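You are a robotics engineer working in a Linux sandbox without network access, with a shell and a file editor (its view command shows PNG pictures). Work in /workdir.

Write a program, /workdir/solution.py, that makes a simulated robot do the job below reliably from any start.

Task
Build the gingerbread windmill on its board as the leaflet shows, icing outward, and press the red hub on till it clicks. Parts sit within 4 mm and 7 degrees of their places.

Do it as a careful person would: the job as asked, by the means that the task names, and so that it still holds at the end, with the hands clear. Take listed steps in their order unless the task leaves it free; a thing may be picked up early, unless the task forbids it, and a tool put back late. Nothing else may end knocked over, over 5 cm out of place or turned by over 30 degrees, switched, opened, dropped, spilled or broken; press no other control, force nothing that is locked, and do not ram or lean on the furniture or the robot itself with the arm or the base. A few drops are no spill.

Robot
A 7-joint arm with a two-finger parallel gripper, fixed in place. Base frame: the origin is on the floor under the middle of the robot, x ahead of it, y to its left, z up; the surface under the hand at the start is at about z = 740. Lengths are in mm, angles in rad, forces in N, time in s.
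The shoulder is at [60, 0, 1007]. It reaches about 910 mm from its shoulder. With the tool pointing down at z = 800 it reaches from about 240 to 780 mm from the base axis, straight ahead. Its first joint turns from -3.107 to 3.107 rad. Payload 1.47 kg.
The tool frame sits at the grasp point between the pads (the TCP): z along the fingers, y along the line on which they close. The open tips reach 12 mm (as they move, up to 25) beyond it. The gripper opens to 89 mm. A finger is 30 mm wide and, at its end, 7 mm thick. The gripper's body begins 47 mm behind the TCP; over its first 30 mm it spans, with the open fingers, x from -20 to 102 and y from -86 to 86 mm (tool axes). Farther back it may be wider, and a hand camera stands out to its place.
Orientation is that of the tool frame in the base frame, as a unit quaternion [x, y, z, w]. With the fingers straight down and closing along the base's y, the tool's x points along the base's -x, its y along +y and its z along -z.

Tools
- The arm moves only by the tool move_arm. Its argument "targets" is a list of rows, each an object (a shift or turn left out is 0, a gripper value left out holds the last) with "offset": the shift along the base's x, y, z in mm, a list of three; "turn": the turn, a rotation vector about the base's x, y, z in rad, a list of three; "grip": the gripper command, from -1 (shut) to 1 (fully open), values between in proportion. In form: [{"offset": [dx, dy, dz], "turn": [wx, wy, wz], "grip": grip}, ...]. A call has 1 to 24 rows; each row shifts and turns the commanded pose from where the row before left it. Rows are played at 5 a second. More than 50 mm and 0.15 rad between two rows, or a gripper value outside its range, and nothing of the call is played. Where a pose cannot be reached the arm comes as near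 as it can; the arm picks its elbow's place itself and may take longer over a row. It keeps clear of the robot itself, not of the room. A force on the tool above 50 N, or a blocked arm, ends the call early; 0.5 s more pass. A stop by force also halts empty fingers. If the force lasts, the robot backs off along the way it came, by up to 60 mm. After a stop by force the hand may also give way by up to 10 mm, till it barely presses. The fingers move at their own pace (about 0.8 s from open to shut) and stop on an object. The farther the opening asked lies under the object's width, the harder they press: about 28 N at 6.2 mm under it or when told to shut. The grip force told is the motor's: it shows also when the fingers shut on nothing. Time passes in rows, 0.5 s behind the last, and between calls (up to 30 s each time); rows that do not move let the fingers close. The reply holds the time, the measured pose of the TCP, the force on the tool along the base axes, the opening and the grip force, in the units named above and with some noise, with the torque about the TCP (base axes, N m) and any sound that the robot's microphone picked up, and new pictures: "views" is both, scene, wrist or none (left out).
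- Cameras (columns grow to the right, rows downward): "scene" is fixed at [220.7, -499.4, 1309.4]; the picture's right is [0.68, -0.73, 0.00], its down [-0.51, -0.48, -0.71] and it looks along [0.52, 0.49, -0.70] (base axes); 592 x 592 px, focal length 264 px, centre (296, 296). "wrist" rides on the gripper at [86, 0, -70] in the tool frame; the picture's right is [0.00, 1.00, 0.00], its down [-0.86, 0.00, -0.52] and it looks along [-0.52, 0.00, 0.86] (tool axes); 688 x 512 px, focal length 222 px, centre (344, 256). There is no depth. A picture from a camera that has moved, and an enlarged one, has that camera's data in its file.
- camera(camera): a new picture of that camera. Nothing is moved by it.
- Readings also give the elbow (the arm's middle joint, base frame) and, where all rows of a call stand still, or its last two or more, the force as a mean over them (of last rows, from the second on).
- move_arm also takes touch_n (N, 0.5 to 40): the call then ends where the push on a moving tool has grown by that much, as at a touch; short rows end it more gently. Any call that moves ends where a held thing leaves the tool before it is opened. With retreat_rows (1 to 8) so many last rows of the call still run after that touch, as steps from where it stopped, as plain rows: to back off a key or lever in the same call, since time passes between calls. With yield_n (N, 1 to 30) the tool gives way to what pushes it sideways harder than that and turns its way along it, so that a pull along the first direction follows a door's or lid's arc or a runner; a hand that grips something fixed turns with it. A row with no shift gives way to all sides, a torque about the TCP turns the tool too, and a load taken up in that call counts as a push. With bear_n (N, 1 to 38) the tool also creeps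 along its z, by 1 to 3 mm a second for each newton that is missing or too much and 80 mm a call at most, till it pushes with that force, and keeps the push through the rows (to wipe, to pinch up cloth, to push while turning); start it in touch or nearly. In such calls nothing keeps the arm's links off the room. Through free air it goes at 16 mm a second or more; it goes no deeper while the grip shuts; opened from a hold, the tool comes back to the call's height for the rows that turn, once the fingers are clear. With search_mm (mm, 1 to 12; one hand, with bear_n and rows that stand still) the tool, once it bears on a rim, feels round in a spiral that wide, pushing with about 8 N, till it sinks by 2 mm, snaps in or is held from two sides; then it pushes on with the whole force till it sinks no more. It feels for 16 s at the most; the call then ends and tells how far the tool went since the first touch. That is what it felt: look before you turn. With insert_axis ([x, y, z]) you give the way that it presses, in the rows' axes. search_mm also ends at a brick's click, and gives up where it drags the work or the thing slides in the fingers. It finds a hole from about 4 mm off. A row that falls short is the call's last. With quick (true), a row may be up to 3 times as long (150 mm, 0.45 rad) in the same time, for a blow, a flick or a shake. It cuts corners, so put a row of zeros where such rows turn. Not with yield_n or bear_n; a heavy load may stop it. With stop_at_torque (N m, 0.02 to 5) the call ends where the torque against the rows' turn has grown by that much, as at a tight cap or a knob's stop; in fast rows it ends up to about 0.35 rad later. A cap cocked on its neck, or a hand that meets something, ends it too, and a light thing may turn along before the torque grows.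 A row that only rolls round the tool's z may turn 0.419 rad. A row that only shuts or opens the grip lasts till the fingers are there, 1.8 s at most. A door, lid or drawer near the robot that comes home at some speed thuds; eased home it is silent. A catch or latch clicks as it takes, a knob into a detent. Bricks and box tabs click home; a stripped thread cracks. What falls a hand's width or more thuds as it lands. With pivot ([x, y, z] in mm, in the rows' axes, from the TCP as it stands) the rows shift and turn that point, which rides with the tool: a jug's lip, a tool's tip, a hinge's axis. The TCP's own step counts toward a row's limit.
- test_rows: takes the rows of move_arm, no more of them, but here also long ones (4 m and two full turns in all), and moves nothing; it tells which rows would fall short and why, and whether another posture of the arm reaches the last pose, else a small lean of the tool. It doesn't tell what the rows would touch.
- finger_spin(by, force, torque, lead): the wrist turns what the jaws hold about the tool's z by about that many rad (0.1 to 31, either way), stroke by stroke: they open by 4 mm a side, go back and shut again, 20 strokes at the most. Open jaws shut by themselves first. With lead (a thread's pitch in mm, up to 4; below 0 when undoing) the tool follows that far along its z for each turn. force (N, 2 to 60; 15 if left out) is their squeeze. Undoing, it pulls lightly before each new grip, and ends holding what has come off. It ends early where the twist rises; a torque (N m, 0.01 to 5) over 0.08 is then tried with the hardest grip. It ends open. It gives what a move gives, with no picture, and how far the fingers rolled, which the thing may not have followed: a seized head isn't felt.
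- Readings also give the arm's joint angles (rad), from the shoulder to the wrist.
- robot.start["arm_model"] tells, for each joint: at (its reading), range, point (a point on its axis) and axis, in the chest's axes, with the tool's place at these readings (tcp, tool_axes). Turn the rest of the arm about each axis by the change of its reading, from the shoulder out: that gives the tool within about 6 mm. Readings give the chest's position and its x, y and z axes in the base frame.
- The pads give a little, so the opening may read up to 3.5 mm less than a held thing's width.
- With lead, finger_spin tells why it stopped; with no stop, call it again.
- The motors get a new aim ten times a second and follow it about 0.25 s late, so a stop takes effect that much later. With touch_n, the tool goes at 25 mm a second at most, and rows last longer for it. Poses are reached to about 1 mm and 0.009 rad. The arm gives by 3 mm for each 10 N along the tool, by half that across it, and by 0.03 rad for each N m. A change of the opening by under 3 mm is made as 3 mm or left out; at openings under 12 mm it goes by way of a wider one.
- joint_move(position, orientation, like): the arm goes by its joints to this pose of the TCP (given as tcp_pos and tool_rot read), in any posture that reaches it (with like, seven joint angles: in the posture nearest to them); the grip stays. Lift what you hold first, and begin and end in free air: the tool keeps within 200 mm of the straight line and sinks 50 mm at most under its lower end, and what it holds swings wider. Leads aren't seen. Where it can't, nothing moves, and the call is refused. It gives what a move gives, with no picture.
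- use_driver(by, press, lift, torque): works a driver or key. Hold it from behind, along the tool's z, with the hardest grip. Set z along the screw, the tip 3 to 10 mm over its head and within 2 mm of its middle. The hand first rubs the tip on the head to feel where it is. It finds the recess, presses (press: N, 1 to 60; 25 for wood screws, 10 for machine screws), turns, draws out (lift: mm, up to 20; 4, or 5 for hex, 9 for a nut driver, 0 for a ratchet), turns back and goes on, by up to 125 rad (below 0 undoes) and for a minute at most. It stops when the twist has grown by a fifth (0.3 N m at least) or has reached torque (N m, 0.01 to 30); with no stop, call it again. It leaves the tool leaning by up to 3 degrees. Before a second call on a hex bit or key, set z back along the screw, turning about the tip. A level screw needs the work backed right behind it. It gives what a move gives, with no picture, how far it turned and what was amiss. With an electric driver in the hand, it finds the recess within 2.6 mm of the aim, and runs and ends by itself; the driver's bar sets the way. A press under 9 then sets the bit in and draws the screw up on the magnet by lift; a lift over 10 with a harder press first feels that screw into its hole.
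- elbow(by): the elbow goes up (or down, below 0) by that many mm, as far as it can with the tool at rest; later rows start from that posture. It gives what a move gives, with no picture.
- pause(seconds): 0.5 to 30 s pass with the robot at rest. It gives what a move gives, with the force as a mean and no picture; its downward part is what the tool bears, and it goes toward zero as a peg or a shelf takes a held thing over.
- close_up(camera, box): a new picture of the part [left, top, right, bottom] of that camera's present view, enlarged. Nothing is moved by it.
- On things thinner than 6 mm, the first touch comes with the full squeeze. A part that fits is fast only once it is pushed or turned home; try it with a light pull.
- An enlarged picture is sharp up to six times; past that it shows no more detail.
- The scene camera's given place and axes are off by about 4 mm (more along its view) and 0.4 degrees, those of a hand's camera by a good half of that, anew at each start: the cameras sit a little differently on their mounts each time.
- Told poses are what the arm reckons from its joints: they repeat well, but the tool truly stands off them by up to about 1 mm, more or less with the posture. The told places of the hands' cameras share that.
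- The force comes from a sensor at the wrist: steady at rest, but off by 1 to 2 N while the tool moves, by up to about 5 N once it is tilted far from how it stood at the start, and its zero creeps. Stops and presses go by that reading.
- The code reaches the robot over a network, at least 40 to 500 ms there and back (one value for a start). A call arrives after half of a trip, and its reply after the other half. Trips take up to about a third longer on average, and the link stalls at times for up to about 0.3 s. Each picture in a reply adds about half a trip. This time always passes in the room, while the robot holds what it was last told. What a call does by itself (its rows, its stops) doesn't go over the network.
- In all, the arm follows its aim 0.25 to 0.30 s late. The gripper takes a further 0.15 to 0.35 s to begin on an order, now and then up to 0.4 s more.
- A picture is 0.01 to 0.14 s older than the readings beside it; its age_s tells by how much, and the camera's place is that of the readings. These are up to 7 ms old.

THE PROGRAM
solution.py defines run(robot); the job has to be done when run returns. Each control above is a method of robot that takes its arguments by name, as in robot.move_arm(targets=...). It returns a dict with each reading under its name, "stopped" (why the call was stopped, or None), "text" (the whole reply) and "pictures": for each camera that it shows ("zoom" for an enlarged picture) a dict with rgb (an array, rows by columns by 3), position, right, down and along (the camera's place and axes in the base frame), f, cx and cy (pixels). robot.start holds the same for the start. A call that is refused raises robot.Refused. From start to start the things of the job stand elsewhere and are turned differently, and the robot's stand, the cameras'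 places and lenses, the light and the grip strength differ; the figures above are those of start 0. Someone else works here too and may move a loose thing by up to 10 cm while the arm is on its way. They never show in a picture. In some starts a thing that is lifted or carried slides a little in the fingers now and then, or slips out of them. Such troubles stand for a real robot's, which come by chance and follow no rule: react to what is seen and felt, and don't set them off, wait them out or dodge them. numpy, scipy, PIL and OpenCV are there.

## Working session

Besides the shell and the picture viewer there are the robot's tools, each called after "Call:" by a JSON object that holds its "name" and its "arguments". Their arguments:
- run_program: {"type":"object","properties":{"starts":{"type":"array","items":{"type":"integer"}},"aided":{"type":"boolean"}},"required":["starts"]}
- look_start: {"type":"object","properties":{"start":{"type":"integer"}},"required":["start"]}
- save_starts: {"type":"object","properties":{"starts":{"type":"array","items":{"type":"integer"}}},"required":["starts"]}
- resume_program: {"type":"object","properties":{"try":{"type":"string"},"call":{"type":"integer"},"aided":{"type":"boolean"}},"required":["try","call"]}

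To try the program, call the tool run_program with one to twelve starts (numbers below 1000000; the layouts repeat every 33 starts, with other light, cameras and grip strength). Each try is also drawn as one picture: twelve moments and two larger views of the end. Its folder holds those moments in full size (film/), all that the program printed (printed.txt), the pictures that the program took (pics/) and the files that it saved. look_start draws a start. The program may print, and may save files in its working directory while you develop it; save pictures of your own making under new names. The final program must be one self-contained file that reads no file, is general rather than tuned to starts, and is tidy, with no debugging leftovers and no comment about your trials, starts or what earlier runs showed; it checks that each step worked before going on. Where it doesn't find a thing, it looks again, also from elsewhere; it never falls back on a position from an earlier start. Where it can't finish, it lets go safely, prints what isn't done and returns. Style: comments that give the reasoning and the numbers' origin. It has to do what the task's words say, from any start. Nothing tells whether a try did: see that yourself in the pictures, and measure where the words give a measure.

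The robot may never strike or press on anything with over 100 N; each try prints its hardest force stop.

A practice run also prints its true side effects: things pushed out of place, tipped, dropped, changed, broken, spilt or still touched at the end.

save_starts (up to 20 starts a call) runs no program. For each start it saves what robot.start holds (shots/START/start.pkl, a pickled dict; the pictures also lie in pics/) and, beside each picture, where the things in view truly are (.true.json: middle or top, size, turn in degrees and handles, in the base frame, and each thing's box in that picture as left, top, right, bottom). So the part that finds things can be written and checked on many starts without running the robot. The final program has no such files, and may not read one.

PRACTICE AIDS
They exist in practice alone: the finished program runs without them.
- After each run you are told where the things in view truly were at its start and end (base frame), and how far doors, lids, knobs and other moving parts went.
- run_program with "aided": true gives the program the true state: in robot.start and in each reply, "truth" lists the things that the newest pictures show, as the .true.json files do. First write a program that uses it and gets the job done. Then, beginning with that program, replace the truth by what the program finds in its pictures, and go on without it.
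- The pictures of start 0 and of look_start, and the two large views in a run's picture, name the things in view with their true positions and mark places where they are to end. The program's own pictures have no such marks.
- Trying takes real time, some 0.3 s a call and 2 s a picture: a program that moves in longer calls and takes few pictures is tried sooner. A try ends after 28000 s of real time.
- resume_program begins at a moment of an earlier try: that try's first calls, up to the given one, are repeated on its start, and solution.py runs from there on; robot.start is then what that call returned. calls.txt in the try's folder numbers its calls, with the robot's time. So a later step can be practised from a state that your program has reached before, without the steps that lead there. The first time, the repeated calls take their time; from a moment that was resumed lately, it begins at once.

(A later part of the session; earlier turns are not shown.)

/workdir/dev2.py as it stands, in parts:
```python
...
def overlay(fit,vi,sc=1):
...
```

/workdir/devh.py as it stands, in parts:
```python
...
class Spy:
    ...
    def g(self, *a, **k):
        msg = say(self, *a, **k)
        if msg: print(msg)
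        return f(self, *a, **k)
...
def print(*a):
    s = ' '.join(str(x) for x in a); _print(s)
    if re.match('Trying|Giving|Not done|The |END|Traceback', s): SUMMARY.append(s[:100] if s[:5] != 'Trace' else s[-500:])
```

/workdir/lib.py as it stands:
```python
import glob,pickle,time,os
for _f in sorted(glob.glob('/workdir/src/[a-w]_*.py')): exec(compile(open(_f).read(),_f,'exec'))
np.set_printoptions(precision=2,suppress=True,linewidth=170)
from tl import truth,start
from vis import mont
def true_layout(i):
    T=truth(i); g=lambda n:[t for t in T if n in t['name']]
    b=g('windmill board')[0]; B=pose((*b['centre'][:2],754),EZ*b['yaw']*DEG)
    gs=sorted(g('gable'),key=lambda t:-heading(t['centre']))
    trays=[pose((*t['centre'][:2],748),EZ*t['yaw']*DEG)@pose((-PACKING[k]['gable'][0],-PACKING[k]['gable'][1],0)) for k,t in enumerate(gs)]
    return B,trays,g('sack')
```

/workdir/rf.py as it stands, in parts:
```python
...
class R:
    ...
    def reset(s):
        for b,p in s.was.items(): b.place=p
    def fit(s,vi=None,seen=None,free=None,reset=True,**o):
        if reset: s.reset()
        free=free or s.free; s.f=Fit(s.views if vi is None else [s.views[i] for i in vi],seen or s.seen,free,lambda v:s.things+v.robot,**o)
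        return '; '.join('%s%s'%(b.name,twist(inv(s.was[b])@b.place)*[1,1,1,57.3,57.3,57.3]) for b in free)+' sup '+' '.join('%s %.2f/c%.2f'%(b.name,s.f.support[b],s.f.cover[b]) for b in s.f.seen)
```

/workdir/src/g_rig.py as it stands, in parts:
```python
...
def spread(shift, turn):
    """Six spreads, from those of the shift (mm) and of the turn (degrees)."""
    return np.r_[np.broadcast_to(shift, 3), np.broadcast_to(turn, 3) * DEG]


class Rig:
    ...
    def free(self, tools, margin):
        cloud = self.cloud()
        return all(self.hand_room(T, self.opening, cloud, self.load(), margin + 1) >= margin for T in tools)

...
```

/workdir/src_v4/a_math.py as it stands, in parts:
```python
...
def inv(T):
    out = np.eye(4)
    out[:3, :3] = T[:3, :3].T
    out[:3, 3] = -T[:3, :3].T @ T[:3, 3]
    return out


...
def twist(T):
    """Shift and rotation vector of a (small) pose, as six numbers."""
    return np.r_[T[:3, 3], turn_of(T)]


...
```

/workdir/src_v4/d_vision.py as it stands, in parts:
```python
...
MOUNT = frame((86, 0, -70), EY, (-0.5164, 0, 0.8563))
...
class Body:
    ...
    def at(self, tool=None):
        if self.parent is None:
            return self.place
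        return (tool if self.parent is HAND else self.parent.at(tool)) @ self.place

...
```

```bash
cd /workdir; cat src/e_kit.py
```

```text
# ------------------------------------------------------------------- the kit
# Sizes were measured on the kit's parts, to about 0.2 mm. A biscuit has its x along its
# width and its z upward from its foot, and its iced face looks toward -y.

HALF = 3.5          # half a biscuit's thickness
SLOT = 4.25         # half a slot's width; its mouth is 2 mm wider a side over the last 4 mm
RIDGE = 118.4       # height of the gables' axle holes
COLLAR, STUB, PIN = 20.75, 29.6, 40.8       # where these end, from the collar's rear face


def mirrored(half):
    return list(half) + [(-x, z) for x, z in reversed(half) if x]


def square(half, z=0):
    return mirrored([(half, z - half), (half, z + half)])


def biscuit(*loops):
    return Solid().prism(loops, UPRIGHT, -HALF, HALF, "bread")


def coat(solid, loop, stuff, height=0.3, sides=(1, -1)):
    for side in sides:
        solid.prism([loop], UPRIGHT, *sorted((side * HALF, side * (HALF + height))), stuff, decor=True)


def pipe(solid, points, sides=(1,), stuff="white piping", width=1.5, overrun=0.7):
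    """Piped icing along a line of points, 0.9 mm high."""
    points = np.array(points, float)
        along = unit(b - a)
        a, b, across = a - along * overrun, b + along * overrun, along[::-1] * (-1, 1) * width / 2
        coat(solid, [a - across, b - across, b + across, a + across], stuff, 0.9, sides)


def window(solid, z):
    for k in (-11, 0, 11):
        pipe(solid, [(k, z - 11), (k, z + 11)])
        pipe(solid, [(-11, z + k), (11, z + k)])


def slot(x, mouth, root):
    """Outline of a slot, from its mouth at the greater x to its mouth at the lesser x."""
    throat = mouth + 4 * np.sign(root - mouth)
    side = [(SLOT + 2, mouth), (SLOT, throat), (SLOT, root)]
    return [(x + dx, z) for dx, z in mirrored(side)]


def make_wall():
    solid = biscuit(mirrored([(55, 0), (55, 100)] + slot(36, 100, 49)))
    window(solid, 35)
    window(solid, 72)
    for z, side in itertools.product(range(16, 90, 12), (1, -1)):
        pipe(solid, [(44 * side, z), (52 * side, z)])
    return solid


def make_gable():
    side = [(55, 0), (55, 86), (66.4, 99.5), (61.7, 104.2), (56.2, 98.2), (4.5, 150)]
    solid = biscuit(mirrored(slot(34, 0, 50.5)[::-1] + side), square(6, RIDGE))
    window(solid, 76)
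    pipe(solid, [(14, 4)] + [level(a)[:2] * 14 + (0, 34) for a in np.linspace(0, np.pi, 9)] + [(-14, 4)])
    for x in (5, -5):
        pipe(solid, [(x, 4), (x, 43)])
    return solid


def make_roof():
    solid = biscuit(mirrored([(50, 0), (50, 74)]))
    for x, side in itertools.product(range(-60, 61, 20), (1, -1)):
        pipe(solid, [(side * (x + z), 37 + z) for z in (max(-31, -44 - x), min(31, 44 - x))], overrun=0)
    return solid


def make_tree(forked):
    side = [(30, 0), (30, 10), (22, 30), (27, 30), (16, 52), (20, 52)]
    half = side + [(11, 72)] + slot(0, 72, 37.4)[:3] if forked else slot(0, 0, 38.5)[2::-1] + side + [(0, 92)]
    outline = np.array(mirrored(half), float)
    solid = biscuit(outline)
    inward = unit(np.roll(outline, -1, 0) - outline)[:, ::-1] * (-1, 1)
    before = np.roll(inward, 1, 0)
    coat(solid, outline + 1.4 * (inward + before) / (1 + np.sum(inward * before, 1))[:, None], "green")
    for (z, x, low), sign in itertools.product(((20, 25, 12), (28, 20, 20), (42, 21, 34), (63, 15, 55)), (1, -1)):
        pipe(solid, [(8 * sign, z), (x * sign, low)], (1, -1), width=1.3, overrun=0)
    return solid


def make_fence():
    solid = biscuit(mirrored([(33, 0), (33, 36), (27, 43), (21, 36), (21, 26), (15, 26), (15, 36), (9, 43),
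                              (3, 36), (3, 26)]))
    for line in [[(x, 11), (x, 36)] for x in (-27, -9, 9, 27)] + [[(-30, 20.3), (30, 20.3)]]:
        pipe(solid, line, (1, -1), overrun=0)
    return solid


def make_sail():
    """The sail cross has its origin in its hole, and stands as an X."""
    turns = [pose(turn=EZ * a)[:2, :2].T for a in np.pi / 4 + np.arange(4) * np.pi / 2]
    arm = np.array(mirrored([(7, 11.4), (7, 24), (14, 28), (14, 90)]))
    solid = biscuit(np.vstack([arm @ turn for turn in turns]), square(6))
    for turn in turns:
        coat(solid, np.array(mirrored([(12, 31), (12, 88)])) @ turn, "icing")
        for line in [[(0, 16), (0, 87)]] + [[(-11, r), (11, r)] for r in (40, 53, 66, 79)]:
            pipe(solid, np.array(line) @ turn, (1, -1), "red piping", width=1.3, overrun=0)
    return solid


def make_axle():
    """The axle has its origin on the collar's rear face; its tail runs along +y."""
    solid, root = Solid(), np.sqrt(2)
    for profile in ([(0, -86), (2.8, -86), (5, -82.3), (5, 0)], [(5, COLLAR), (5, STUB - 2), (3.9, STUB), (0, STUB)]):
        solid.lathe([(r * root, z) for r, z in profile], UPRIGHT @ pose(turn=EZ * np.pi / 4), "black", 4)
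    solid.lathe([(0, 0), (12, 0), (12, COLLAR), (0, COLLAR)], UPRIGHT, "yellow")
    return solid.lathe([(3.9, STUB), (3.9, PIN - 1), (2.9, PIN), (0, PIN)], UPRIGHT, "black", 16)


def make_hub():
    """The hub has its origin in the mouth of its hole, which opens toward +y."""
    return Solid().lathe([(0, 10), (4.6, 10), (4.6, 0), (12, 0), (12, 14.8), (10.8, 16), (0, 16)], UPRIGHT, "red")


def make_stick():
    solid = Solid()
    ends = [-50] + [18 * k + side for k in range(-2, 3) for side in (-4, 4)] + [50]
    for k, (a, b) in enumerate(zip(ends, ends[1:])):
        solid.lathe([(0, a), (8, a), (8, b), (0, b)], UPRIGHT, "red" if k % 2 else "icing", 20)
    return solid


def make_sack():
    profile = [(0, 0), (12.7, 0), (14.1, 3.2), (14.1, 20), (10.9, 27), (7.4, 30.3), (6.9, 33), (9.6, 38), (0, 38)]
    return Solid().lathe(profile, FLAT, "sack", 20).lathe([(0, 30.3), (7.6, 30.3), (7.6, 33.2), (0, 33.2)], FLAT, "red", 20)


def make_board():
    """The board has its origin in the middle of its top; the sacks' rings lie toward -y, its front."""
    solid = Solid().box((-150, 150), (-110, 110), (-13, -3.2), "black").box((-146, 146), (-106, 106), (-3.2, 0), "icing")

    def rails(x, y, angle, half_length, apart):
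        for way in (angle, angle + np.pi):
            section = [(apart, 0), (apart + 4, 0), (apart + 4, 7), (apart + 1.75, 7), (apart, 4.4)]
            solid.prism([section], frame((x, y, 0), level(way + np.pi / 2), level(way)), -half_length, half_length, "rail")

    for side in (1, -1):
        for x, y, angle, pieces, half_length, stops in ((34, 30, np.pi / 2, [0], 24, 55.8),
                                                       (108, 45, 0, [-17, 17], 9, 30.8), (103, -75, 0, [0], 28, 33.8)):
            rails(side * x, y, angle + np.pi / 2, 6, stops)
            for along in pieces:
                rails(side * x + along, y, angle, half_length, 4.15)
        solid.lathe([(15.4, 0), (18.6, 0), (18.6, 4.75), (15.4, 4.75), (15.4, 0)], pose((side * 30, -82, 0)), "rail")
    return solid


SOLIDS = {name: solid.done() for name, solid in dict(
    wall=make_wall(), gable=make_gable(), roof=make_roof(), fork=make_tree(True), point=make_tree(False),
    fence=make_fence(), sail=make_sail(), axle=make_axle(), hub=make_hub(), stick=make_stick(), sack=make_sack(),
    board=make_board()).items()}

AXES = dict(hub=1, stick=1, sack=2)     # the round parts, and which of their own axes they are round about

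# How the kit is packed: what each of its two trays holds, and where from the middle of the tray's top.
PACKING = (
    dict(gable=(-87.5, 127), sail=(78, 127), wall=(-74.5, 42), roof=(75.5, 42), fork=(-99.5, -43), point=(0.5, -43),
         fence=(100.5, -43)),
    dict(gable=(79.5, 127), wall=(-75.5, 127), roof=(79.5, 42), fork=(-70.5, 42), point=(99.5, -43), fence=(89.5, -123),
         hub=(17.5, -114.5), stick=(-42, -72), axle=(-112, -95.5)))
# Height and pitch of a part's origin in its rack; the axle's heavy collar tips it.
RESTING = dict(sail=(73.5, 0), hub=(16.3, 0), stick=(12.2, 0), axle=(15, 8.8 * DEG))
# Biscuits stand in grooves (half length, height), round parts lie in two cradles (their y, half gap, height).
GROOVES = dict(wall=(52, 17), gable=(52, 17), roof=(47, 17), sail=(70, 17), fork=(27, 12), point=(27, 12), fence=(30, 12))
CRADLES = dict(hub=((-12.9, -2.9), 12.5, 16), stick=((-35, 35), 8.4, 12), axle=((15, 60), 5.5, 17))


def make_tray(packing):
    solid = Solid().box((-145, 145), (-156, 156), (-8, 0), "wood")
    for kind, (x, y) in packing.items():
        if kind in GROOVES:
            half, height = GROOVES[kind]
            for rail in ((-9, -SLOT), (SLOT, 9)):
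                solid.box((-half, half), rail, (0, height), "wood", pose((x, y, 0)))
        else:
            places, inner, height = CRADLES[kind]
            for along in places:
                outline = mirrored([(inner + 2.8, 0), (inner + 2.8, height), (inner, height), (inner, 4)])
                solid.prism([outline], pose((x, y + along, 0)) @ UPRIGHT, -3, 3, "wood")
    return solid.done()


TRAYS = [make_tray(packing) for packing in PACKING]
# The leaflet has its origin under the middle of its lower edge, and leans back toward +y.
LEAFLET = Solid().box((-207, 207), (0, 2), (0, 293), "paper", pose(turn=-28.5 * DEG * EX)).done()
```

View /workdir/runs/036_start41/fit107.jpg

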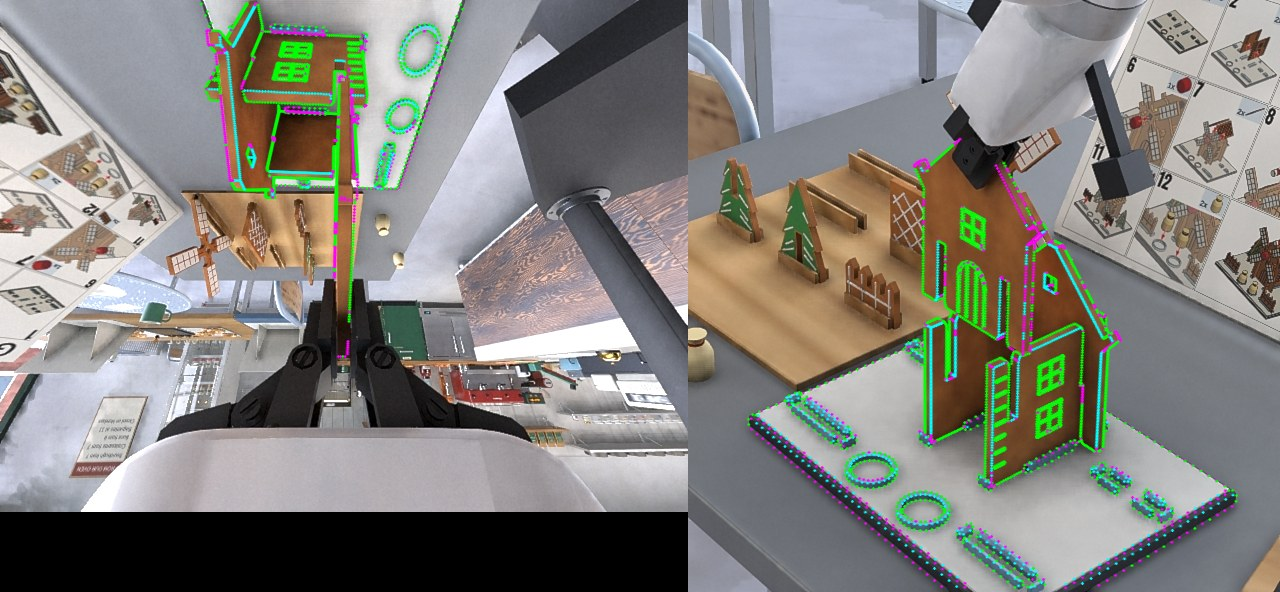

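```bash
cd /workdir; python3 sm.py runs/036_start41 | cut -c1-200 | head -90; cat sm.py
```

```text
### runs/036_start41
ok: wall right_wall gable front_gable
== front gable at call 177 t 372
 take gable w7 g 0.28 at [ 11.13 0. 139.28] depth 31 cost 0.03 tilt 30
 put front gable cost 0.04 tilt 30
Trying again: the gable may have slid in the fingers
 PRESENT
 left 97.9 open 6.4
 PRESENT
 left 47.2 open 6.4
 PRESENT
 left 97.3 open 6.4
 PRESENT
 left 15.4 open 6.4
 PRESENT
 left 15.2 open 6.4
 PRESENT
 left 15.3 open 6.4
 PRESENT
 left 15.3 open 6.4
Giving up: the gable does not go into any place
Not done: front gable not in its place, axle not in its place, sail not in its place, hub not in its place, left roof not in its place, right roof not in its place, stick not in its place, left fork n
BUILT 3, >2mm: 
END call 328 t 661.3
# sm.py run_dirs : short logs (only steps with something unusual)
import sys,re
for d in sys.argv[1:]:
    print('###',d); blocks=re.split(r'(?m)^(?===)',open(d+'/printed.txt').read()); quiet=[]
    for b in blocks:
        L=[l for l in b.split('\n') if l.strip() and not l.startswith('  fit') and not (re.match(r'   #\d+ \w+ F',l) and not re.search('heard|blocked|left the|force on|short',l)) and 'keys' not in l]
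        odd=[l for l in L if re.search(r'Trying|Giving|PRESENT|LOCATE|FOLLOW|SLIDE|INJECT|Trace|Error|Not done|heard: (?!snap)|left (\d\d|[2-9])|BUILT',l)]
        if b.startswith('==') and not odd: quiet.append(L[0].split(' at ')[0][3:].replace(' ','_')); continue
        if quiet: print('ok:',' '.join(quiet)); quiet=[]
        for l in L:
            if l.startswith('END'): print(l); break
            l=re.sub(r' q \[.*','',l); l=re.sub(r'\s+',' ',l)
            if l.startswith('BUILT'):
                bad=[p for p in l[6:].split('; ') if p and max(abs(float(x)) for x in re.search(r'\[(.*)\]',p)[1].split())>2]
                l='BUILT %d, >2mm: %s'%(l.count('['),'; '.join(bad))
            print(l[:200])
```

```bash
cd /workdir; cat > t17.py <<'E'
from rf import *
import sys
r=R('runs/036_start41/fit079.pkl')
hold=r.by['hold']; g=r.seen[0]; board=r.by['board']; sc=r.by['scene']; wr=r.by['wrist']
print('hold',twist(hold.place)*[1,1,1,57.3,57.3,57.3]); print('g in hand',g.at(np.eye(4)))
print('wrist',twist(inv(MOUNT)@wr.place)*[1,1,1,57.3,57.3,57.3])
print(r.fit())
print('wrist only',r.fit([0],free={board:r.free[board],hold:spread(3,3)}))
print('scene only',r.fit([1],free={board:r.free[board],hold:spread(3,3)}))
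print('scene only, board only',r.fit([1],seen=r.seen[1:],free={sc:spread(5,.5)}))
print('wrist only, board only',r.fit([0],seen=r.seen[1:],free={board:spread(5,1)}))
print('both',r.fit(free={board:r.free[board],sc:spread(3,.3),hold:spread(3,3)}))
r.reset()
f=r.fit(free={board:spread(1e-3,1e-3)},search=False)
a=overlay(r.f,0)[0:400,200:450]; b=overlay(r.f,1)[50:500,150:450]
a=cv2.resize(a,None,fx=2.25,fy=2.25,interpolation=cv2.INTER_CUBIC); b=cv2.resize(b,None,fx=2,fy=2,interpolation=cv2.INTER_CUBIC)
Image.fromarray(np.hstack([a,b])).save('m.png')
E
python3 t17.py; cat dev2.py | head -30; grep -n "" runs/036_start41/printed.txt | sed -n '1,90p' | grep -v "hold\[" | cut -c1-200 | tail -50
```

```text
hold [ 0.  0. 17.  0.  0.  0.]
g in hand [[  0.87   0.    -0.5   59.18]
 [  0.    -1.     0.     0.  ]
 [ -0.5    0.    -0.87 126.77]
 [  0.     0.     0.     1.  ]]
wrist [ 0.25  0.06 -0.51 -0.16 -0.03  0.03]
board[-0.05  0.22  0.16  0.03  0.06  0.05]; scene[ 0.18 -1.01 -3.62 -0.02 -0.   -0.05]; wall[-0.01  0.07  0.02  0.13 -0.05  0.05]; gable[ 0.08  0.01 -0.06  0.13  0.07 -0.05]; wall[-0.05 -0.1  -0.02 -0.13  0.04 -0.02]; hold[ 1.88 -0.96  1.32  1.55  0.15  1.71] sup gable 0.79/c0.81 board 0.66/c0.99 wall 0.90/c0.77 gable 0.81/c0.91 wall 0.87/c0.93
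wrist only board[ 0.01  0.2   0.1  -0.04  0.06  0.03]; hold[-0.32 -0.32  1.67  0.86  0.46  0.53] sup gable 0.91/c0.78 board 0.69/c0.97 wall 0.85/c0.68 gable 0.90/c0.89 wall 0.81/c0.90
scene only board[-2.51  1.71 -1.56  0.02  0.11  0.04]; hold[-0.95 -4.64  5.93  1.32  1.14  3.19] sup gable 0.89/c0.84 board 0.64/c0.99 wall 0.94/c0.82 gable 0.77/c0.92 wall 0.89/c0.93
scene only, board only scene[-1.79 -4.59 -4.25 -0.19  0.09 -0.03] sup board 0.66/c0.99 wall 0.94/c0.82 gable 0.79/c0.92 wall 0.90/c0.93
wrist only, board only board[-0.03  0.19  0.06 -0.07  0.09  0.05] sup board 0.69/c0.96 wall 0.85/c0.69 gable 0.89/c0.89 wall 0.81/c0.91
both board[0.04 0.22 0.23 0.02 0.08 0.06]; scene[-0.43 -2.96 -4.94 -0.1   0.03 -0.04]; hold[ 0.39 -2.2   1.85  1.28  1.14  2.88] sup gable 0.82/c0.82 board 0.68/c0.99 wall 0.90/c0.77 gable 0.83/c0.92 wall 0.86/c0.92
import numpy as np,cv2
def overlay(fit,vi,sc=1):
    v=fit.views[vi]; im=np.clip(v.rgb,0,255).astype(np.uint8).copy()
    if sc!=1: im=cv2.resize(im,None,fx=sc,fy=sc,interpolation=cv2.INTER_CUBIC)
    for p in fit.probes:
        if p.view is v and hasattr(p,'trust'):
            for px,t,c in zip(p.pixels,p.trust,p.contour):
                cv2.circle(im,tuple(np.round(((px+.5)*sc-.5)*8).astype(int)),8,((0,255,0) if c else (0,255,255)) if t>.15 else (255,0,255),-1,cv2.LINE_AA,3)
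    return im
5:  fit5 #24 tray[-3.6 -2.3 -1.8 0.0 0.0 0.3] | sup tray 0.67/10910 c0.96 gable 0.66/2830 c0.82 3.9s
6:  fit6 #24 tray[-1.5 -1.6 -1.3 0.0 -0.0 1.7] | sup tray 0.64/14219 c0.92 gable 0.77/3121 c0.77 5.1s
7:  fit8 #33 board[-2.7 -0.4 -2.6 0.0 0.0 -1.4] | sup board 0.73/25362 c0.98 1.3s
8:  fit9 #33 tray[-3.6 -2.2 -1.7 0.0 0.0 0.3] | sup tray 0.67/14152 c0.97 gable 0.66/2851 c0.81 5.0s
9:  fit10 #33 tray[-1.6 -1.8 -1.3 0.0 -0.0 1.7] | sup tray 0.64/20807 c0.92 gable 0.77/3350 c0.76 6.6s
10:  fit12 #53 board[0.2 -1.2 2.7 0.0 0.1 -0.0] | sup board 0.80/21809 c0.99 2.0s
11:  fit13 #53 board[0.0 0.2 -0.1 -0.0 -0.0 0.0] | sup board 0.79/3516 c1.00 0.2s
12:  fit14 #53 board[0.2 0.1 -0.0 0.0 -0.0 0.0] | sup board 0.79/3659 c0.99 0.2s
13:  fit15 #53 board[0.1 -0.3 -0.0 -0.0 -0.0 -0.0] | sup board 0.84/3649 c0.99 0.2s
14:  fit16 #53 board[-0.2 -0.0 -0.0 0.0 0.0 -0.1] | sup board 0.82/3676 c0.99 0.2s
15:  fit17 #53 board[-0.1 0.0 0.1 0.0 0.0 -0.0] | sup board 0.83/3647 c0.99 0.2s
16:  fit18 #53 board[0.0 0.1 -0.1 0.0 0.0 0.0] | sup board 0.77/3683 c0.99 0.2s
17:  fit19 #53 scene[-4.1 -0.1 0.7 -0.1 -0.0 0.2] | sup board 0.61/7044 c0.99 0.5s
18:  fit20 #53 tray[0.7 -1.2 1.5 0.0 0.0 -0.1] | sup tray 0.68/14126 c0.96 gable 0.65/2834 c0.81 4.4s
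19:  fit21 #53 tray[-0.7 -1.1 1.9 0.0 -0.0 -0.0] | sup tray 0.66/20802 c0.92 gable 0.79/3340 c0.76 6.6s
20:== wall at call 54 t 150
21: take wall w7 g 0.00 at [ 0.  0. 93.] depth 32 cost 0.00 tilt 0 q [ 0.48  0.87  0.    1.12  0.    1.15 -2.17]
22:  fit22 #59 tray[-0.5 0.0 -0.9 -0.1 -0.0 -0.1] | sup tray 0.61/1995 c0.98 gable 0.90/249 c0.72 0.6s
23: put left wall cost 0.00 tilt 0 q [0.93 0.25 0.   2.1  0.   0.79 0.17]
24:  fit23 #68 board[0.1 0.1 -0.1 -0.0 -0.0 -0.0] | sup board 0.78/3555 c0.99 0.2s
31:   left -0.2 open 6.8
32:  fit30 #81 wall[-0.3 -0.0 0.1 0.1 0.0 -0.2] | sup wall 0.94/694 c0.91 board 0.76/6230 c0.99 0.6s
33:  fit31 #81 wall[-0.2 0.0 0.1 0.1 -0.0 -0.1] | sup wall 0.94/711 c0.91 0.3s
34:  fit32 #81 wall[0.0 0.0 0.0 0.0 -0.0 -0.0] | sup wall 0.94/710 c0.91 0.3s
35:== right wall at call 82 t 200
36: take wall w7 g 0.10 at [15.49  0.   96.44] depth 32 cost 0.24 tilt 15 q [1.28 1.04 0.07 0.85 0.18 1.12 2.03]
37:  fit33 #88 tray[-0.4 -1.0 0.4 -0.1 0.2 0.0] | sup tray 0.54/1271 c0.97 gable 0.92/903 c0.90 0.5s
38: put right wall cost 0.00 tilt 15 q [0.79 0.45 0.   1.76 0.01 1.2  0.03]
39:  fit34 #98 board[0.3 0.2 -0.3 0.0 -0.0 -0.1] | sup board 0.75/3349 c0.99 wall 0.92/336 c0.90 0.3s
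46:   left -0.1 open 6.8
47:  fit41 #111 wall[0.4 -0.0 0.0 0.0 -0.0 0.1] | sup wall 0.94/1474 c0.83 board 0.69/5391 c0.99 0.7s
48:  fit42 #111 wall[0.4 0.0 0.0 0.0 -0.0 0.1] | sup wall 0.94/1474 c0.83 0.3s
49:  fit43 #111 wall[-0.0 -0.0 0.0 -0.0 0.0 0.0] | sup wall 0.94/1474 c0.83 0.3s
50:== gable at call 112 t 248
51: take gable w7 g 0.28 at [-11.13   0.   139.28] depth 31 cost 0.03 tilt 30 q [ 0.5   0.97 -0.15  0.97 -0.36  0.92 -2.03]
52:  fit44 #118 tray[0.1 0.1 -0.6 0.0 -0.1 -0.2] | sup tray 0.58/1055 c0.99 gable 0.92/360 c0.88 0.4s
53: put back gable cost 0.04 tilt 30 q [0.55 0.31 0.11 1.91 0.57 1.05 1.14]
54:  fit45 #129 board[-0.5 -1.2 0.1 -0.0 0.0 -0.1] | sup board 0.69/2081 c0.97 wall 0.87/1057 c0.68 0.3s
61:   left -0.3 open 6.0
62:  fit52 #147 gable[-0.3 0.8 0.5 -0.1 -0.2 0.4] | sup gable 0.87/647 c0.94 board 0.72/3931 c0.99 0.8s
63:  fit53 #147 gable[-0.4 1.0 0.5 0.0 -0.2 0.5] | sup gable 0.87/647 c0.93 0.3s
64:  fit54 #147 gable[-0.0 0.0 0.0 0.0 -0.0 0.0] | sup gable 0.87/647 c0.93 0.3s
65:== front gable at call 148 t 319
66: take gable w17 g 1.68 at [ 46.6  -22.99  50.46] depth 12 cost 0.02 tilt 30 q [ 1.46  1.04 -0.16  1.12 -0.28  0.57  0.83]
67:  fit55 #154 tray[-0.7 -0.2 1.2 -0.0 0.1 0.1] | sup tray 0.70/1122 c0.96 gable 0.98/194 c0.93 0.2s
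68: put rest cost 0.07 tilt 30 q [ 1.59  0.77 -0.23  1.61 -0.42  0.38  1.03]
87:   left 0.3 open 15.6
88:  fit74 #176 gable[-0.7 -0.1 -0.0 -0.2 -0.2 0.1] | sup gable 0.81/440 c0.93 tray 0.59/3377 c0.94 1.0s
89:  fit75 #176 gable[-0.9 -0.1 0.0 -0.2 -0.1 0.2] | sup gable 0.82/438 c0.93 0.2s
90:  fit76 #176 gable[-0.0 0.0 -0.0 0.0 0.0 0.0] | sup gable 0.82/436 c0.93 0.2sTraceback (most recent call last):
  File "/workdir/t17.py", line 17, in <module>
    Image.fromarray(np.hstack([a,b])).save('m.png')
    ^^^^^
NameError: name 'Image' is not defined
```

View /workdir/m.png

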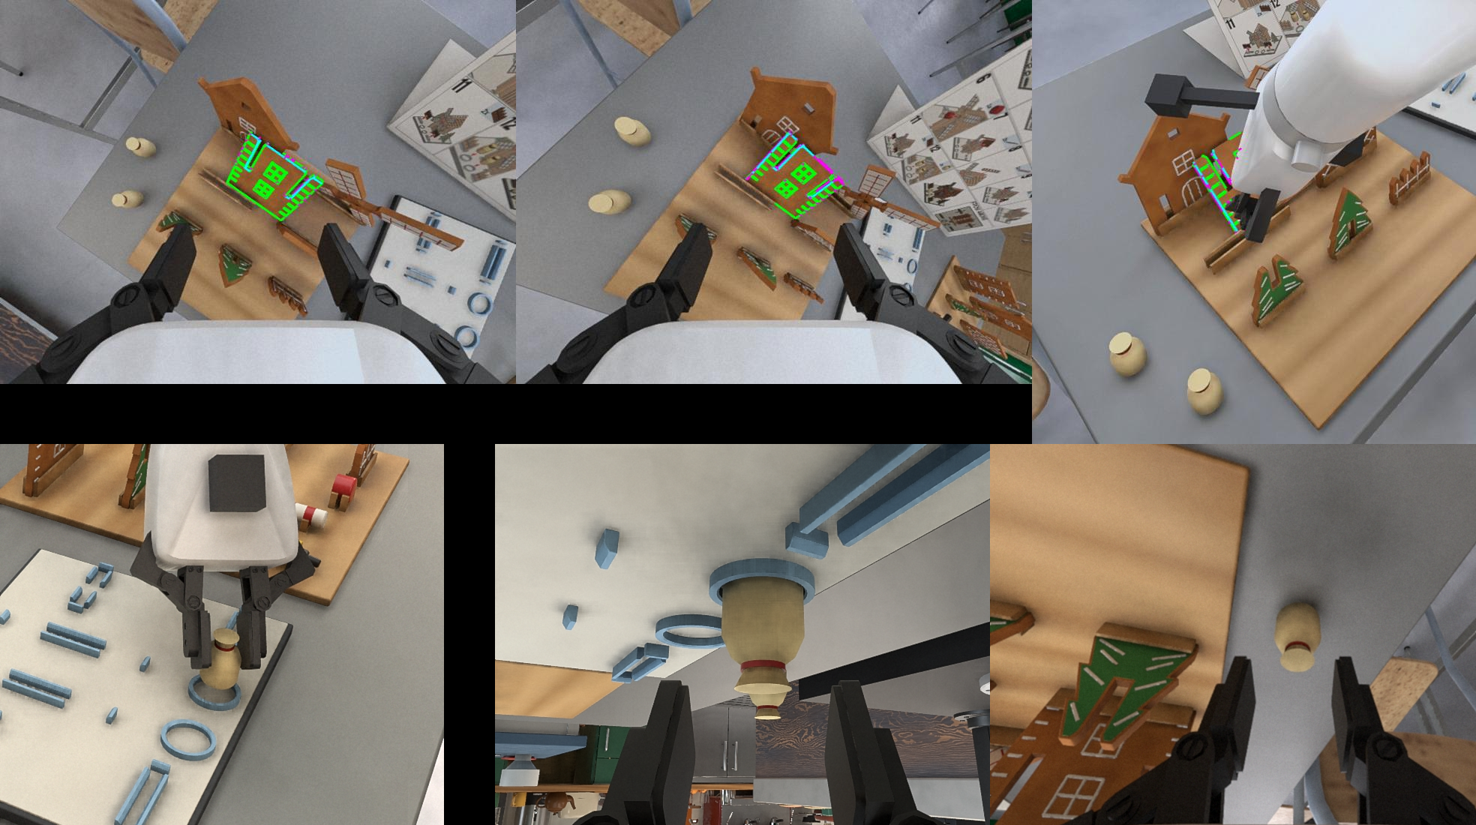

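```bash
cd /workdir; grep -n "scene\[" runs/036_start*/printed.txt | cut -c1-200 | head -40; grep -n "" runs/036_start41/printed.txt | sed -n '68,88p' | cut -c1-170
```

```text
runs/036_start35/printed.txt:17:  fit24 #56 scene[2.2 6.8 -5.7 0.2 0.1 -0.1] | sup board 0.85/7039 c0.99 0.4s
runs/036_start35/printed.txt:127:  fit106 #263 tray[-0.5 1.8 1.6 0.0 -0.1 -0.4]; scene[-0.4 -2.2 1.9 -0.0 -0.0 -0.0]; hold[-0.1 0.1 -0.6 0.0 -0.0 0.0] | sup hub 0.76/100 c0.78 tray 0.55/2441 c0.96 0.5
runs/036_start35/printed.txt:136:  fit115 #267 tray[1.3 -0.4 0.0 0.0 -0.1 0.0]; scene[0.2 -1.0 1.2 0.0 0.0 -0.0]; hold[0.3 0.0 -0.4 -0.0 0.0 -0.0] | sup hub 0.74/95 c0.82 tray 0.57/1631 c0.97 0.4s
runs/036_start35/printed.txt:154:  fit129 #293 scene[-0.4 3.0 -3.1 -0.1 -0.0 -0.0]; hold[-0.6 -0.0 -1.1 0.0 -0.1 0.1] | sup hub 0.86/145 c0.88 board 0.81/4065 c0.98 0.7s
runs/036_start35/printed.txt:203:  fit169 #370 scene[-1.0 -0.9 0.5 -0.1 0.1 0.0]; hold[-0.3 0.1 1.5 0.2 -0.3 0.0] | sup roof 0.94/1024 c0.72 board 0.81/4021 c0.98 1.1s
runs/036_start35/printed.txt:219:  fit180 #400 scene[0.1 1.1 0.3 0.0 -0.0 0.1]; hold[-0.1 0.0 0.2 -0.0 0.0 -0.1] | sup stick 0.74/584 c0.80 board 0.79/4260 c0.98 1.2s
runs/036_start35/printed.txt:228:  fit189 #404 scene[1.0 -0.1 -0.4 0.0 -0.1 0.0]; hold[0.2 0.1 -0.3 -0.0 0.0 0.0] | sup stick 0.81/597 c0.86 board 0.89/2288 c0.99 1.1s
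runs/036_start35/printed.txt:246:  fit203 #429 scene[0.0 -0.2 -1.3 -0.0 -0.0 0.0]; hold[-0.0 -0.1 1.0 0.6 -0.2 0.0] | sup fork 0.76/661 c0.24 board 0.80/2898 c0.98 0.8s
runs/036_start35/printed.txt:273:  fit226 #459 scene[-0.7 -0.2 1.3 0.0 -0.0 -0.0]; hold[-0.9 0.0 1.0 0.4 -0.1 0.2] | sup fork 0.78/629 c0.76 board 0.82/2847 c0.99 0.9s
runs/036_start35/printed.txt:333:  fit274 #546 scene[-0.1 -0.9 1.0 -0.0 -0.0 -0.0]; hold[0.0 -0.1 -0.1 0.0 0.0 -0.1] | sup point 0.65/341 c0.55 board 0.75/3696 c0.98 1.4s
runs/036_start35/printed.txt:363:  fit302 #559 scene[0.1 1.0 0.0 0.1 -0.0 0.1]; hold[0.2 0.1 0.1 0.0 -0.2 0.6] | sup point 0.67/387 c0.66 board 0.82/4257 c0.98 1.5s
runs/036_start35/printed.txt:390:  fit325 #592 scene[0.6 -0.7 1.2 0.0 -0.0 -0.0]; hold[-1.4 0.1 1.7 -0.0 -0.2 0.2] | sup fence 0.85/281 c0.71 board 0.89/1928 c0.98 1.1s
runs/036_start35/printed.txt:411:  fit342 #622 scene[-0.9 -0.4 -0.5 -0.0 0.0 -0.0]; hold[0.8 0.2 -1.0 -0.5 0.2 -0.1] | sup fence 0.91/425 c0.73 board 0.89/2656 c0.99 0.9s
runs/036_start41/printed.txt:17:  fit19 #53 scene[-4.1 -0.1 0.7 -0.1 -0.0 0.2] | sup board 0.61/7044 c0.99 0.5s
runs/036_start41/printed.txt:69:  fit56 #163 tray[0.2 1.1 -0.7 0.3 -0.1 -0.2]; scene[-0.0 1.7 2.8 0.1 -0.0 0.0]; hold[0.1 -0.4 0.4 -0.0 0.2 -0.4] | sup gable 0.62/676 c0.87 tray 0.69/3502 c0.96 1.0s
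runs/036_start41/printed.txt:78:  fit65 #167 scene[0.6 1.1 0.5 0.0 -0.0 -0.0]; hold[0.1 -0.2 0.1 0.1 0.1 -0.0] | sup gable 0.68/633 c0.92 tray 0.60/3304 c0.94 0.9s
runs/036_start41/printed.txt:96:  fit79 #192 scene[0.2 -1.0 -3.6 -0.0 -0.0 -0.1]; hold[1.9 -0.9 1.3 1.6 0.1 1.7] | sup gable 0.79/1476 c0.81 board 0.66/4512 c0.99 0.8s
runs/036_start41/printed.txt:107:  fit88 #196 scene[-0.8 -0.3 -1.3 -0.0 0.0 -0.0]; hold[1.6 0.1 -0.5 0.5 -0.4 -0.6] | sup gable 0.63/1637 c0.82 board 0.66/2576 c0.99 0.6s
runs/036_start41/printed.txt:212:  fit181 #257 tray[-0.8 -0.1 1.2 0.0 -0.0 -0.1]; scene[0.1 0.3 4.7 0.0 -0.0 0.0]; hold[-2.2 0.4 -0.6 -0.2 -0.2 -0.2] | sup gable 0.78/1416 c0.64 tray 0.70/3024 c0.96 0
runs/036_start41/printed.txt:221:  fit190 #261 tray[0.7 -0.2 -1.3 -0.0 0.0 -0.1]; scene[0.7 0.9 1.2 -0.0 -0.0 0.0]; hold[1.0 -0.4 0.6 0.1 0.0 0.3] | sup gable 0.83/1470 c0.84 tray 0.69/2941 c0.92 1.0s
runs/036_start41/printed.txt:296:  fit253 #310 scene[-0.2 0.1 -1.0 -0.0 0.0 -0.0]; hold[1.6 0.3 -0.8 0.3 0.4 -0.4] | sup gable 0.55/1662 c0.73 tray 0.74/2257 c0.97 0.8s
runs/036_start55/printed.txt:15:  fit17 #43 scene[-3.5 -3.1 -2.4 -0.0 0.5 -0.1] | sup board 0.75/6518 c0.99 0.5s
runs/036_start55/printed.txt:23:  fit22 #58 scene[-0.1 -0.1 1.1 -0.0 0.0 -0.0]; hold[0.2 -0.0 -0.3 -0.1 0.2 0.0] | sup wall 0.94/745 c0.92 board 0.77/6267 c0.99 0.5s
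runs/036_start55/printed.txt:126:  fit99 #251 scene[0.8 -0.3 1.6 -0.1 -0.0 0.0]; hold[-0.3 0.0 -0.3 0.0 -0.0 -0.0] | sup hub 0.57/84 c0.67 tray 0.63/1956 c0.84 0.4s
runs/036_start55/printed.txt:199:  fit171 #294 scene[-0.1 -0.1 -0.9 0.0 0.0 0.0]; hold[0.2 0.0 -0.1 0.0 0.0 0.0] | sup hub 0.77/94 c0.88 board 0.82/2199 c0.99 0.7s
runs/036_start55/printed.txt:317:  fit273 #362 scene[0.4 0.2 1.4 0.0 -0.1 -0.0]; hold[0.3 -0.2 -0.3 -0.0 0.0 0.1] | sup hub 0.87/116 c0.83 tray 0.58/2965 c0.96 0.6s
runs/036_start55/printed.txt:320:  fit276 #366 scene[-0.1 0.1 1.2 -0.0 -0.0 0.0]; hold[0.0 -0.0 0.1 0.0 0.0 -0.0] | sup hub 0.68/121 c0.56 tray 0.59/2379 c0.94 0.5s
runs/036_start55/printed.txt:330:  fit285 #375 tray[0.7 -2.1 0.8 -0.1 -0.0 0.1]; scene[-1.0 0.1 0.3 0.0 -0.0 0.0]; hub[0.5 0.7 -2.0 0.2 -0.0 -0.1] | sup hub 0.91/162 c0.84 tray 0.60/2306 c0.97 0.6s
runs/036_start55/printed.txt:338:  fit290 #391 scene[1.4 0.3 -1.9 0.0 0.1 -0.0]; hold[-0.5 0.1 0.3 0.0 -0.1 -0.0] | sup hub 0.77/124 c0.85 board 0.77/3652 c0.98 0.8s
runs/036_start55/printed.txt:347:  fit299 #395 scene[-0.3 0.0 -1.1 0.0 0.0 -0.0]; hold[0.1 -0.1 -0.2 -0.0 -0.0 0.0] | sup hub 0.83/68 c0.92 board 0.80/1987 c0.99 0.8s
runs/036_start55/printed.txt:459:  fit395 #463 tray[0.1 1.9 0.2 0.1 0.1 0.2]; scene[0.2 0.4 1.3 -0.0 -0.0 0.0]; hold[0.2 -0.1 -0.2 -0.0 0.0 0.0] | sup hub 0.89/105 c0.83 tray 0.59/2936 c0.95 0.6s
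runs/036_start55/printed.txt:462:  fit398 #467 tray[0.0 -1.6 -0.4 -0.0 -0.1 -0.1]; scene[-0.9 0.3 1.4 -0.0 -0.0 0.0]; hold[-0.1 -0.0 0.1 0.0 0.0 0.0] | sup hub 0.48/102 c0.48 tray 0.58/2364 c0.92 0.5s
runs/036_start55/printed.txt:480:  fit412 #492 scene[1.5 -0.2 -2.9 0.0 0.0 -0.0]; hold[-0.4 0.0 0.3 0.0 -0.1 -0.0] | sup hub 0.79/135 c0.84 board 0.78/3670 c0.98 0.8s
runs/036_start55/printed.txt:607:  fit523 #564 tray[0.1 1.9 0.4 0.1 0.1 0.2]; scene[0.3 0.5 1.2 -0.0 -0.0 0.0]; hold[0.2 -0.2 -0.3 0.0 -0.0 0.1] | sup hub 0.84/120 c0.82 tray 0.59/2941 c0.96 0.6s
runs/036_start55/printed.txt:616:  fit532 #568 tray[0.3 -1.6 -0.5 -0.0 -0.1 -0.1]; scene[-0.9 0.4 1.5 -0.0 -0.0 0.0]; hold[-0.1 -0.1 0.0 0.0 0.0 0.0] | sup hub 0.40/116 c0.45 tray 0.59/2366 c0.91 0.6s
runs/036_start55/printed.txt:638:  fit553 #577 scene[-0.1 -0.2 1.0 0.0 0.0 0.0]; hub[0.7 0.2 -2.2 0.3 0.0 -0.3] | sup hub 0.89/158 c0.86 tray 0.58/2316 c0.96 0.5s
runs/036_start55/printed.txt:646:  fit558 #593 board[0.9 0.9 -0.2 -0.0 0.0 -0.1]; scene[1.1 0.0 -3.4 0.0 0.1 -0.0]; hold[-0.3 0.0 0.0 -0.0 -0.1 -0.0] | sup hub 0.79/132 c0.85 board 0.79/3657 c0.98 0.7
runs/036_start55/printed.txt:755:  fit651 #665 tray[-1.5 -0.0 -1.2 0.2 0.0 0.1]; scene[-0.8 0.6 1.7 -0.0 -0.1 -0.0]; hold[-0.2 -0.0 0.2 0.0 0.0 0.0] | sup hub 0.72/118 c0.82 tray 0.56/2978 c0.96 0.6s
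runs/036_start55/printed.txt:758:  fit654 #669 tray[1.2 -0.3 1.2 -0.0 -0.0 -0.1]; scene[-0.2 -0.2 1.0 0.0 0.0 0.0]; hold[-0.2 -0.0 -0.0 0.0 -0.0 0.0] | sup hub 0.47/119 c0.52 tray 0.60/2370 c0.92 0.5s
runs/036_start55/printed.txt:780:  fit675 #678 scene[0.1 -0.1 1.1 0.0 0.0 0.0]; hub[0.7 -0.2 -2.4 0.3 0.0 -0.2] | sup hub 0.91/159 c0.87 tray 0.59/2307 c0.96 0.5s
68: put rest cost 0.07 tilt 30 q [ 1.59  0.77 -0.23  1.61 -0.42  0.38  1.03]
69:  fit56 #163 tray[0.2 1.1 -0.7 0.3 -0.1 -0.2]; scene[-0.0 1.7 2.8 0.1 -0.0 0.0]; hold[0.1 -0.4 0.4 -0.0 0.2 -0.4] | sup gable 0.62/676 c0.87 tray 0.69/3502 c0.96 1.0s
70:  fit57 #163 hold[0.1 -0.7 0.6 0.1 0.3 -0.3] | sup gable 0.62/676 c0.87 0.3s
71:  fit58 #163 hold[0.0 -0.2 0.1 0.1 0.0 0.0] | sup gable 0.62/673 c0.87 0.3s
72:  fit59 #163 hold[4.1 -0.6 -6.2 0.1 0.4 -0.3] | sup gable 0.62/674 c0.87 0.3s
73:  fit60 #163 hold[0.0 -0.2 -0.0 0.1 -0.0 0.0] | sup gable 0.62/673 c0.87 0.3s
74:  fit61 #163 hold[5.7 -0.2 -10.4 0.1 0.5 -0.1] | sup gable 0.49/697 c0.88 0.3s
75:  fit62 #163 hold[2.4 -0.5 -2.7 0.0 -0.2 -0.2] | sup gable 0.62/674 c0.87 0.3s
76:  fit63 #163 hold[0.1 -0.1 -0.9 0.0 -0.6 -0.0] | sup gable 0.34/916 c0.75 0.3s
77:  fit64 #163 hold[0.1 -0.1 -0.1 0.0 0.0 -0.0] | sup gable 0.34/918 c0.74 0.3s
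78:  fit65 #167 scene[0.6 1.1 0.5 0.0 -0.0 -0.0]; hold[0.1 -0.2 0.1 0.1 0.1 -0.0] | sup gable 0.68/633 c0.92 tray 0.60/3304 c0.94 0.9s
79:  fit66 #167 hold[0.1 -0.3 0.2 0.1 0.1 0.0] | sup gable 0.68/633 c0.92 0.2s
80:  fit67 #167 hold[-0.0 -0.1 0.1 0.1 0.0 0.0] | sup gable 0.68/633 c0.91 0.2s
81:  fit68 #167 hold[4.1 -0.3 -6.7 0.2 0.2 0.0] | sup gable 0.68/632 c0.91 0.3s
82:  fit69 #167 hold[0.0 -0.1 -0.0 0.0 -0.0 0.0] | sup gable 0.68/633 c0.91 0.2s
83:  fit70 #167 hold[3.8 0.2 -8.9 0.2 0.5 0.4] | sup gable 0.53/686 c0.93 0.3s
84:  fit71 #167 hold[4.3 -0.6 -4.6 -0.0 -0.3 -0.3] | sup gable 0.68/631 c0.91 0.2s
85:  fit72 #167 hold[1.5 -0.5 -2.7 0.2 -0.8 -0.3] | sup gable 0.44/619 c0.85 0.2s
86:  fit73 #167 hold[0.5 -0.3 -0.6 0.1 -0.0 -0.2] | sup gable 0.44/619 c0.85 0.2s
87:   left 0.3 open 15.6
88:  fit74 #176 gable[-0.7 -0.1 -0.0 -0.2 -0.2 0.1] | sup gable 0.81/440 c0.93 tray 0.59/3377 c0.94 1.0s
```

```bash
cd /workdir; cat > t17.py <<'E'
from rf import *
from PIL import Image
import sys
r=R('runs/036_start41/fit079.pkl')
hold=r.by['hold']; g=r.seen[0]; board=r.by['board']; sc=r.by['scene']; wr=r.by['wrist']
print('scene only, board only',r.fit([1],seen=r.seen[1:],free={sc:spread(5,.5)}))
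print('wrist only',r.fit([0],free={hold:spread(3,3)},reset=False))
print('none',r.fit(free={board:spread(1e-3,1e-3)},search=False,reset=False))
a=overlay(r.f,0,3)[0:1200,800:1250]; b=overlay(r.f,1,3)[100:1300,300:1300]
Image.fromarray(np.hstack([a,b])).save('m.png')
print('both',r.fit(reset=False))
E
python3 t17.py
```

```text
scene only, board only scene[-1.79 -4.59 -4.25 -0.19  0.09 -0.03] sup board 0.66/c0.99 wall 0.94/c0.82 gable 0.79/c0.92 wall 0.90/c0.93
wrist only hold[-0.32 -0.32  1.67  0.86  0.46  0.53] sup gable 0.91/c0.78 board 0.69/c0.97 wall 0.85/c0.67 gable 0.88/c0.91 wall 0.78/c0.90
none board[ 0.  0. -0. -0.  0. -0.] sup gable 0.58/c0.79 board 0.67/c0.99 wall 0.90/c0.77 gable 0.83/c0.92 wall 0.85/c0.92
both board[0.06 0.12 0.15 0.06 0.01 0.03]; scene[-1.79 -4.64 -5.05 -0.18  0.08 -0.07]; wall[0.04 0.08 0.07 0.11 0.   0.02]; gable[ 0.03 -0.04  0.    0.17  0.07 -0.03]; wall[-0.07 -0.07  0.01 -0.07  0.01 -0.08]; hold[ 0.75 -1.22  1.54  1.6   0.47  1.92] sup gable 0.80/c0.81 board 0.68/c0.99 wall 0.90/c0.77 gable 0.82/c0.91 wall 0.86/c0.93
```

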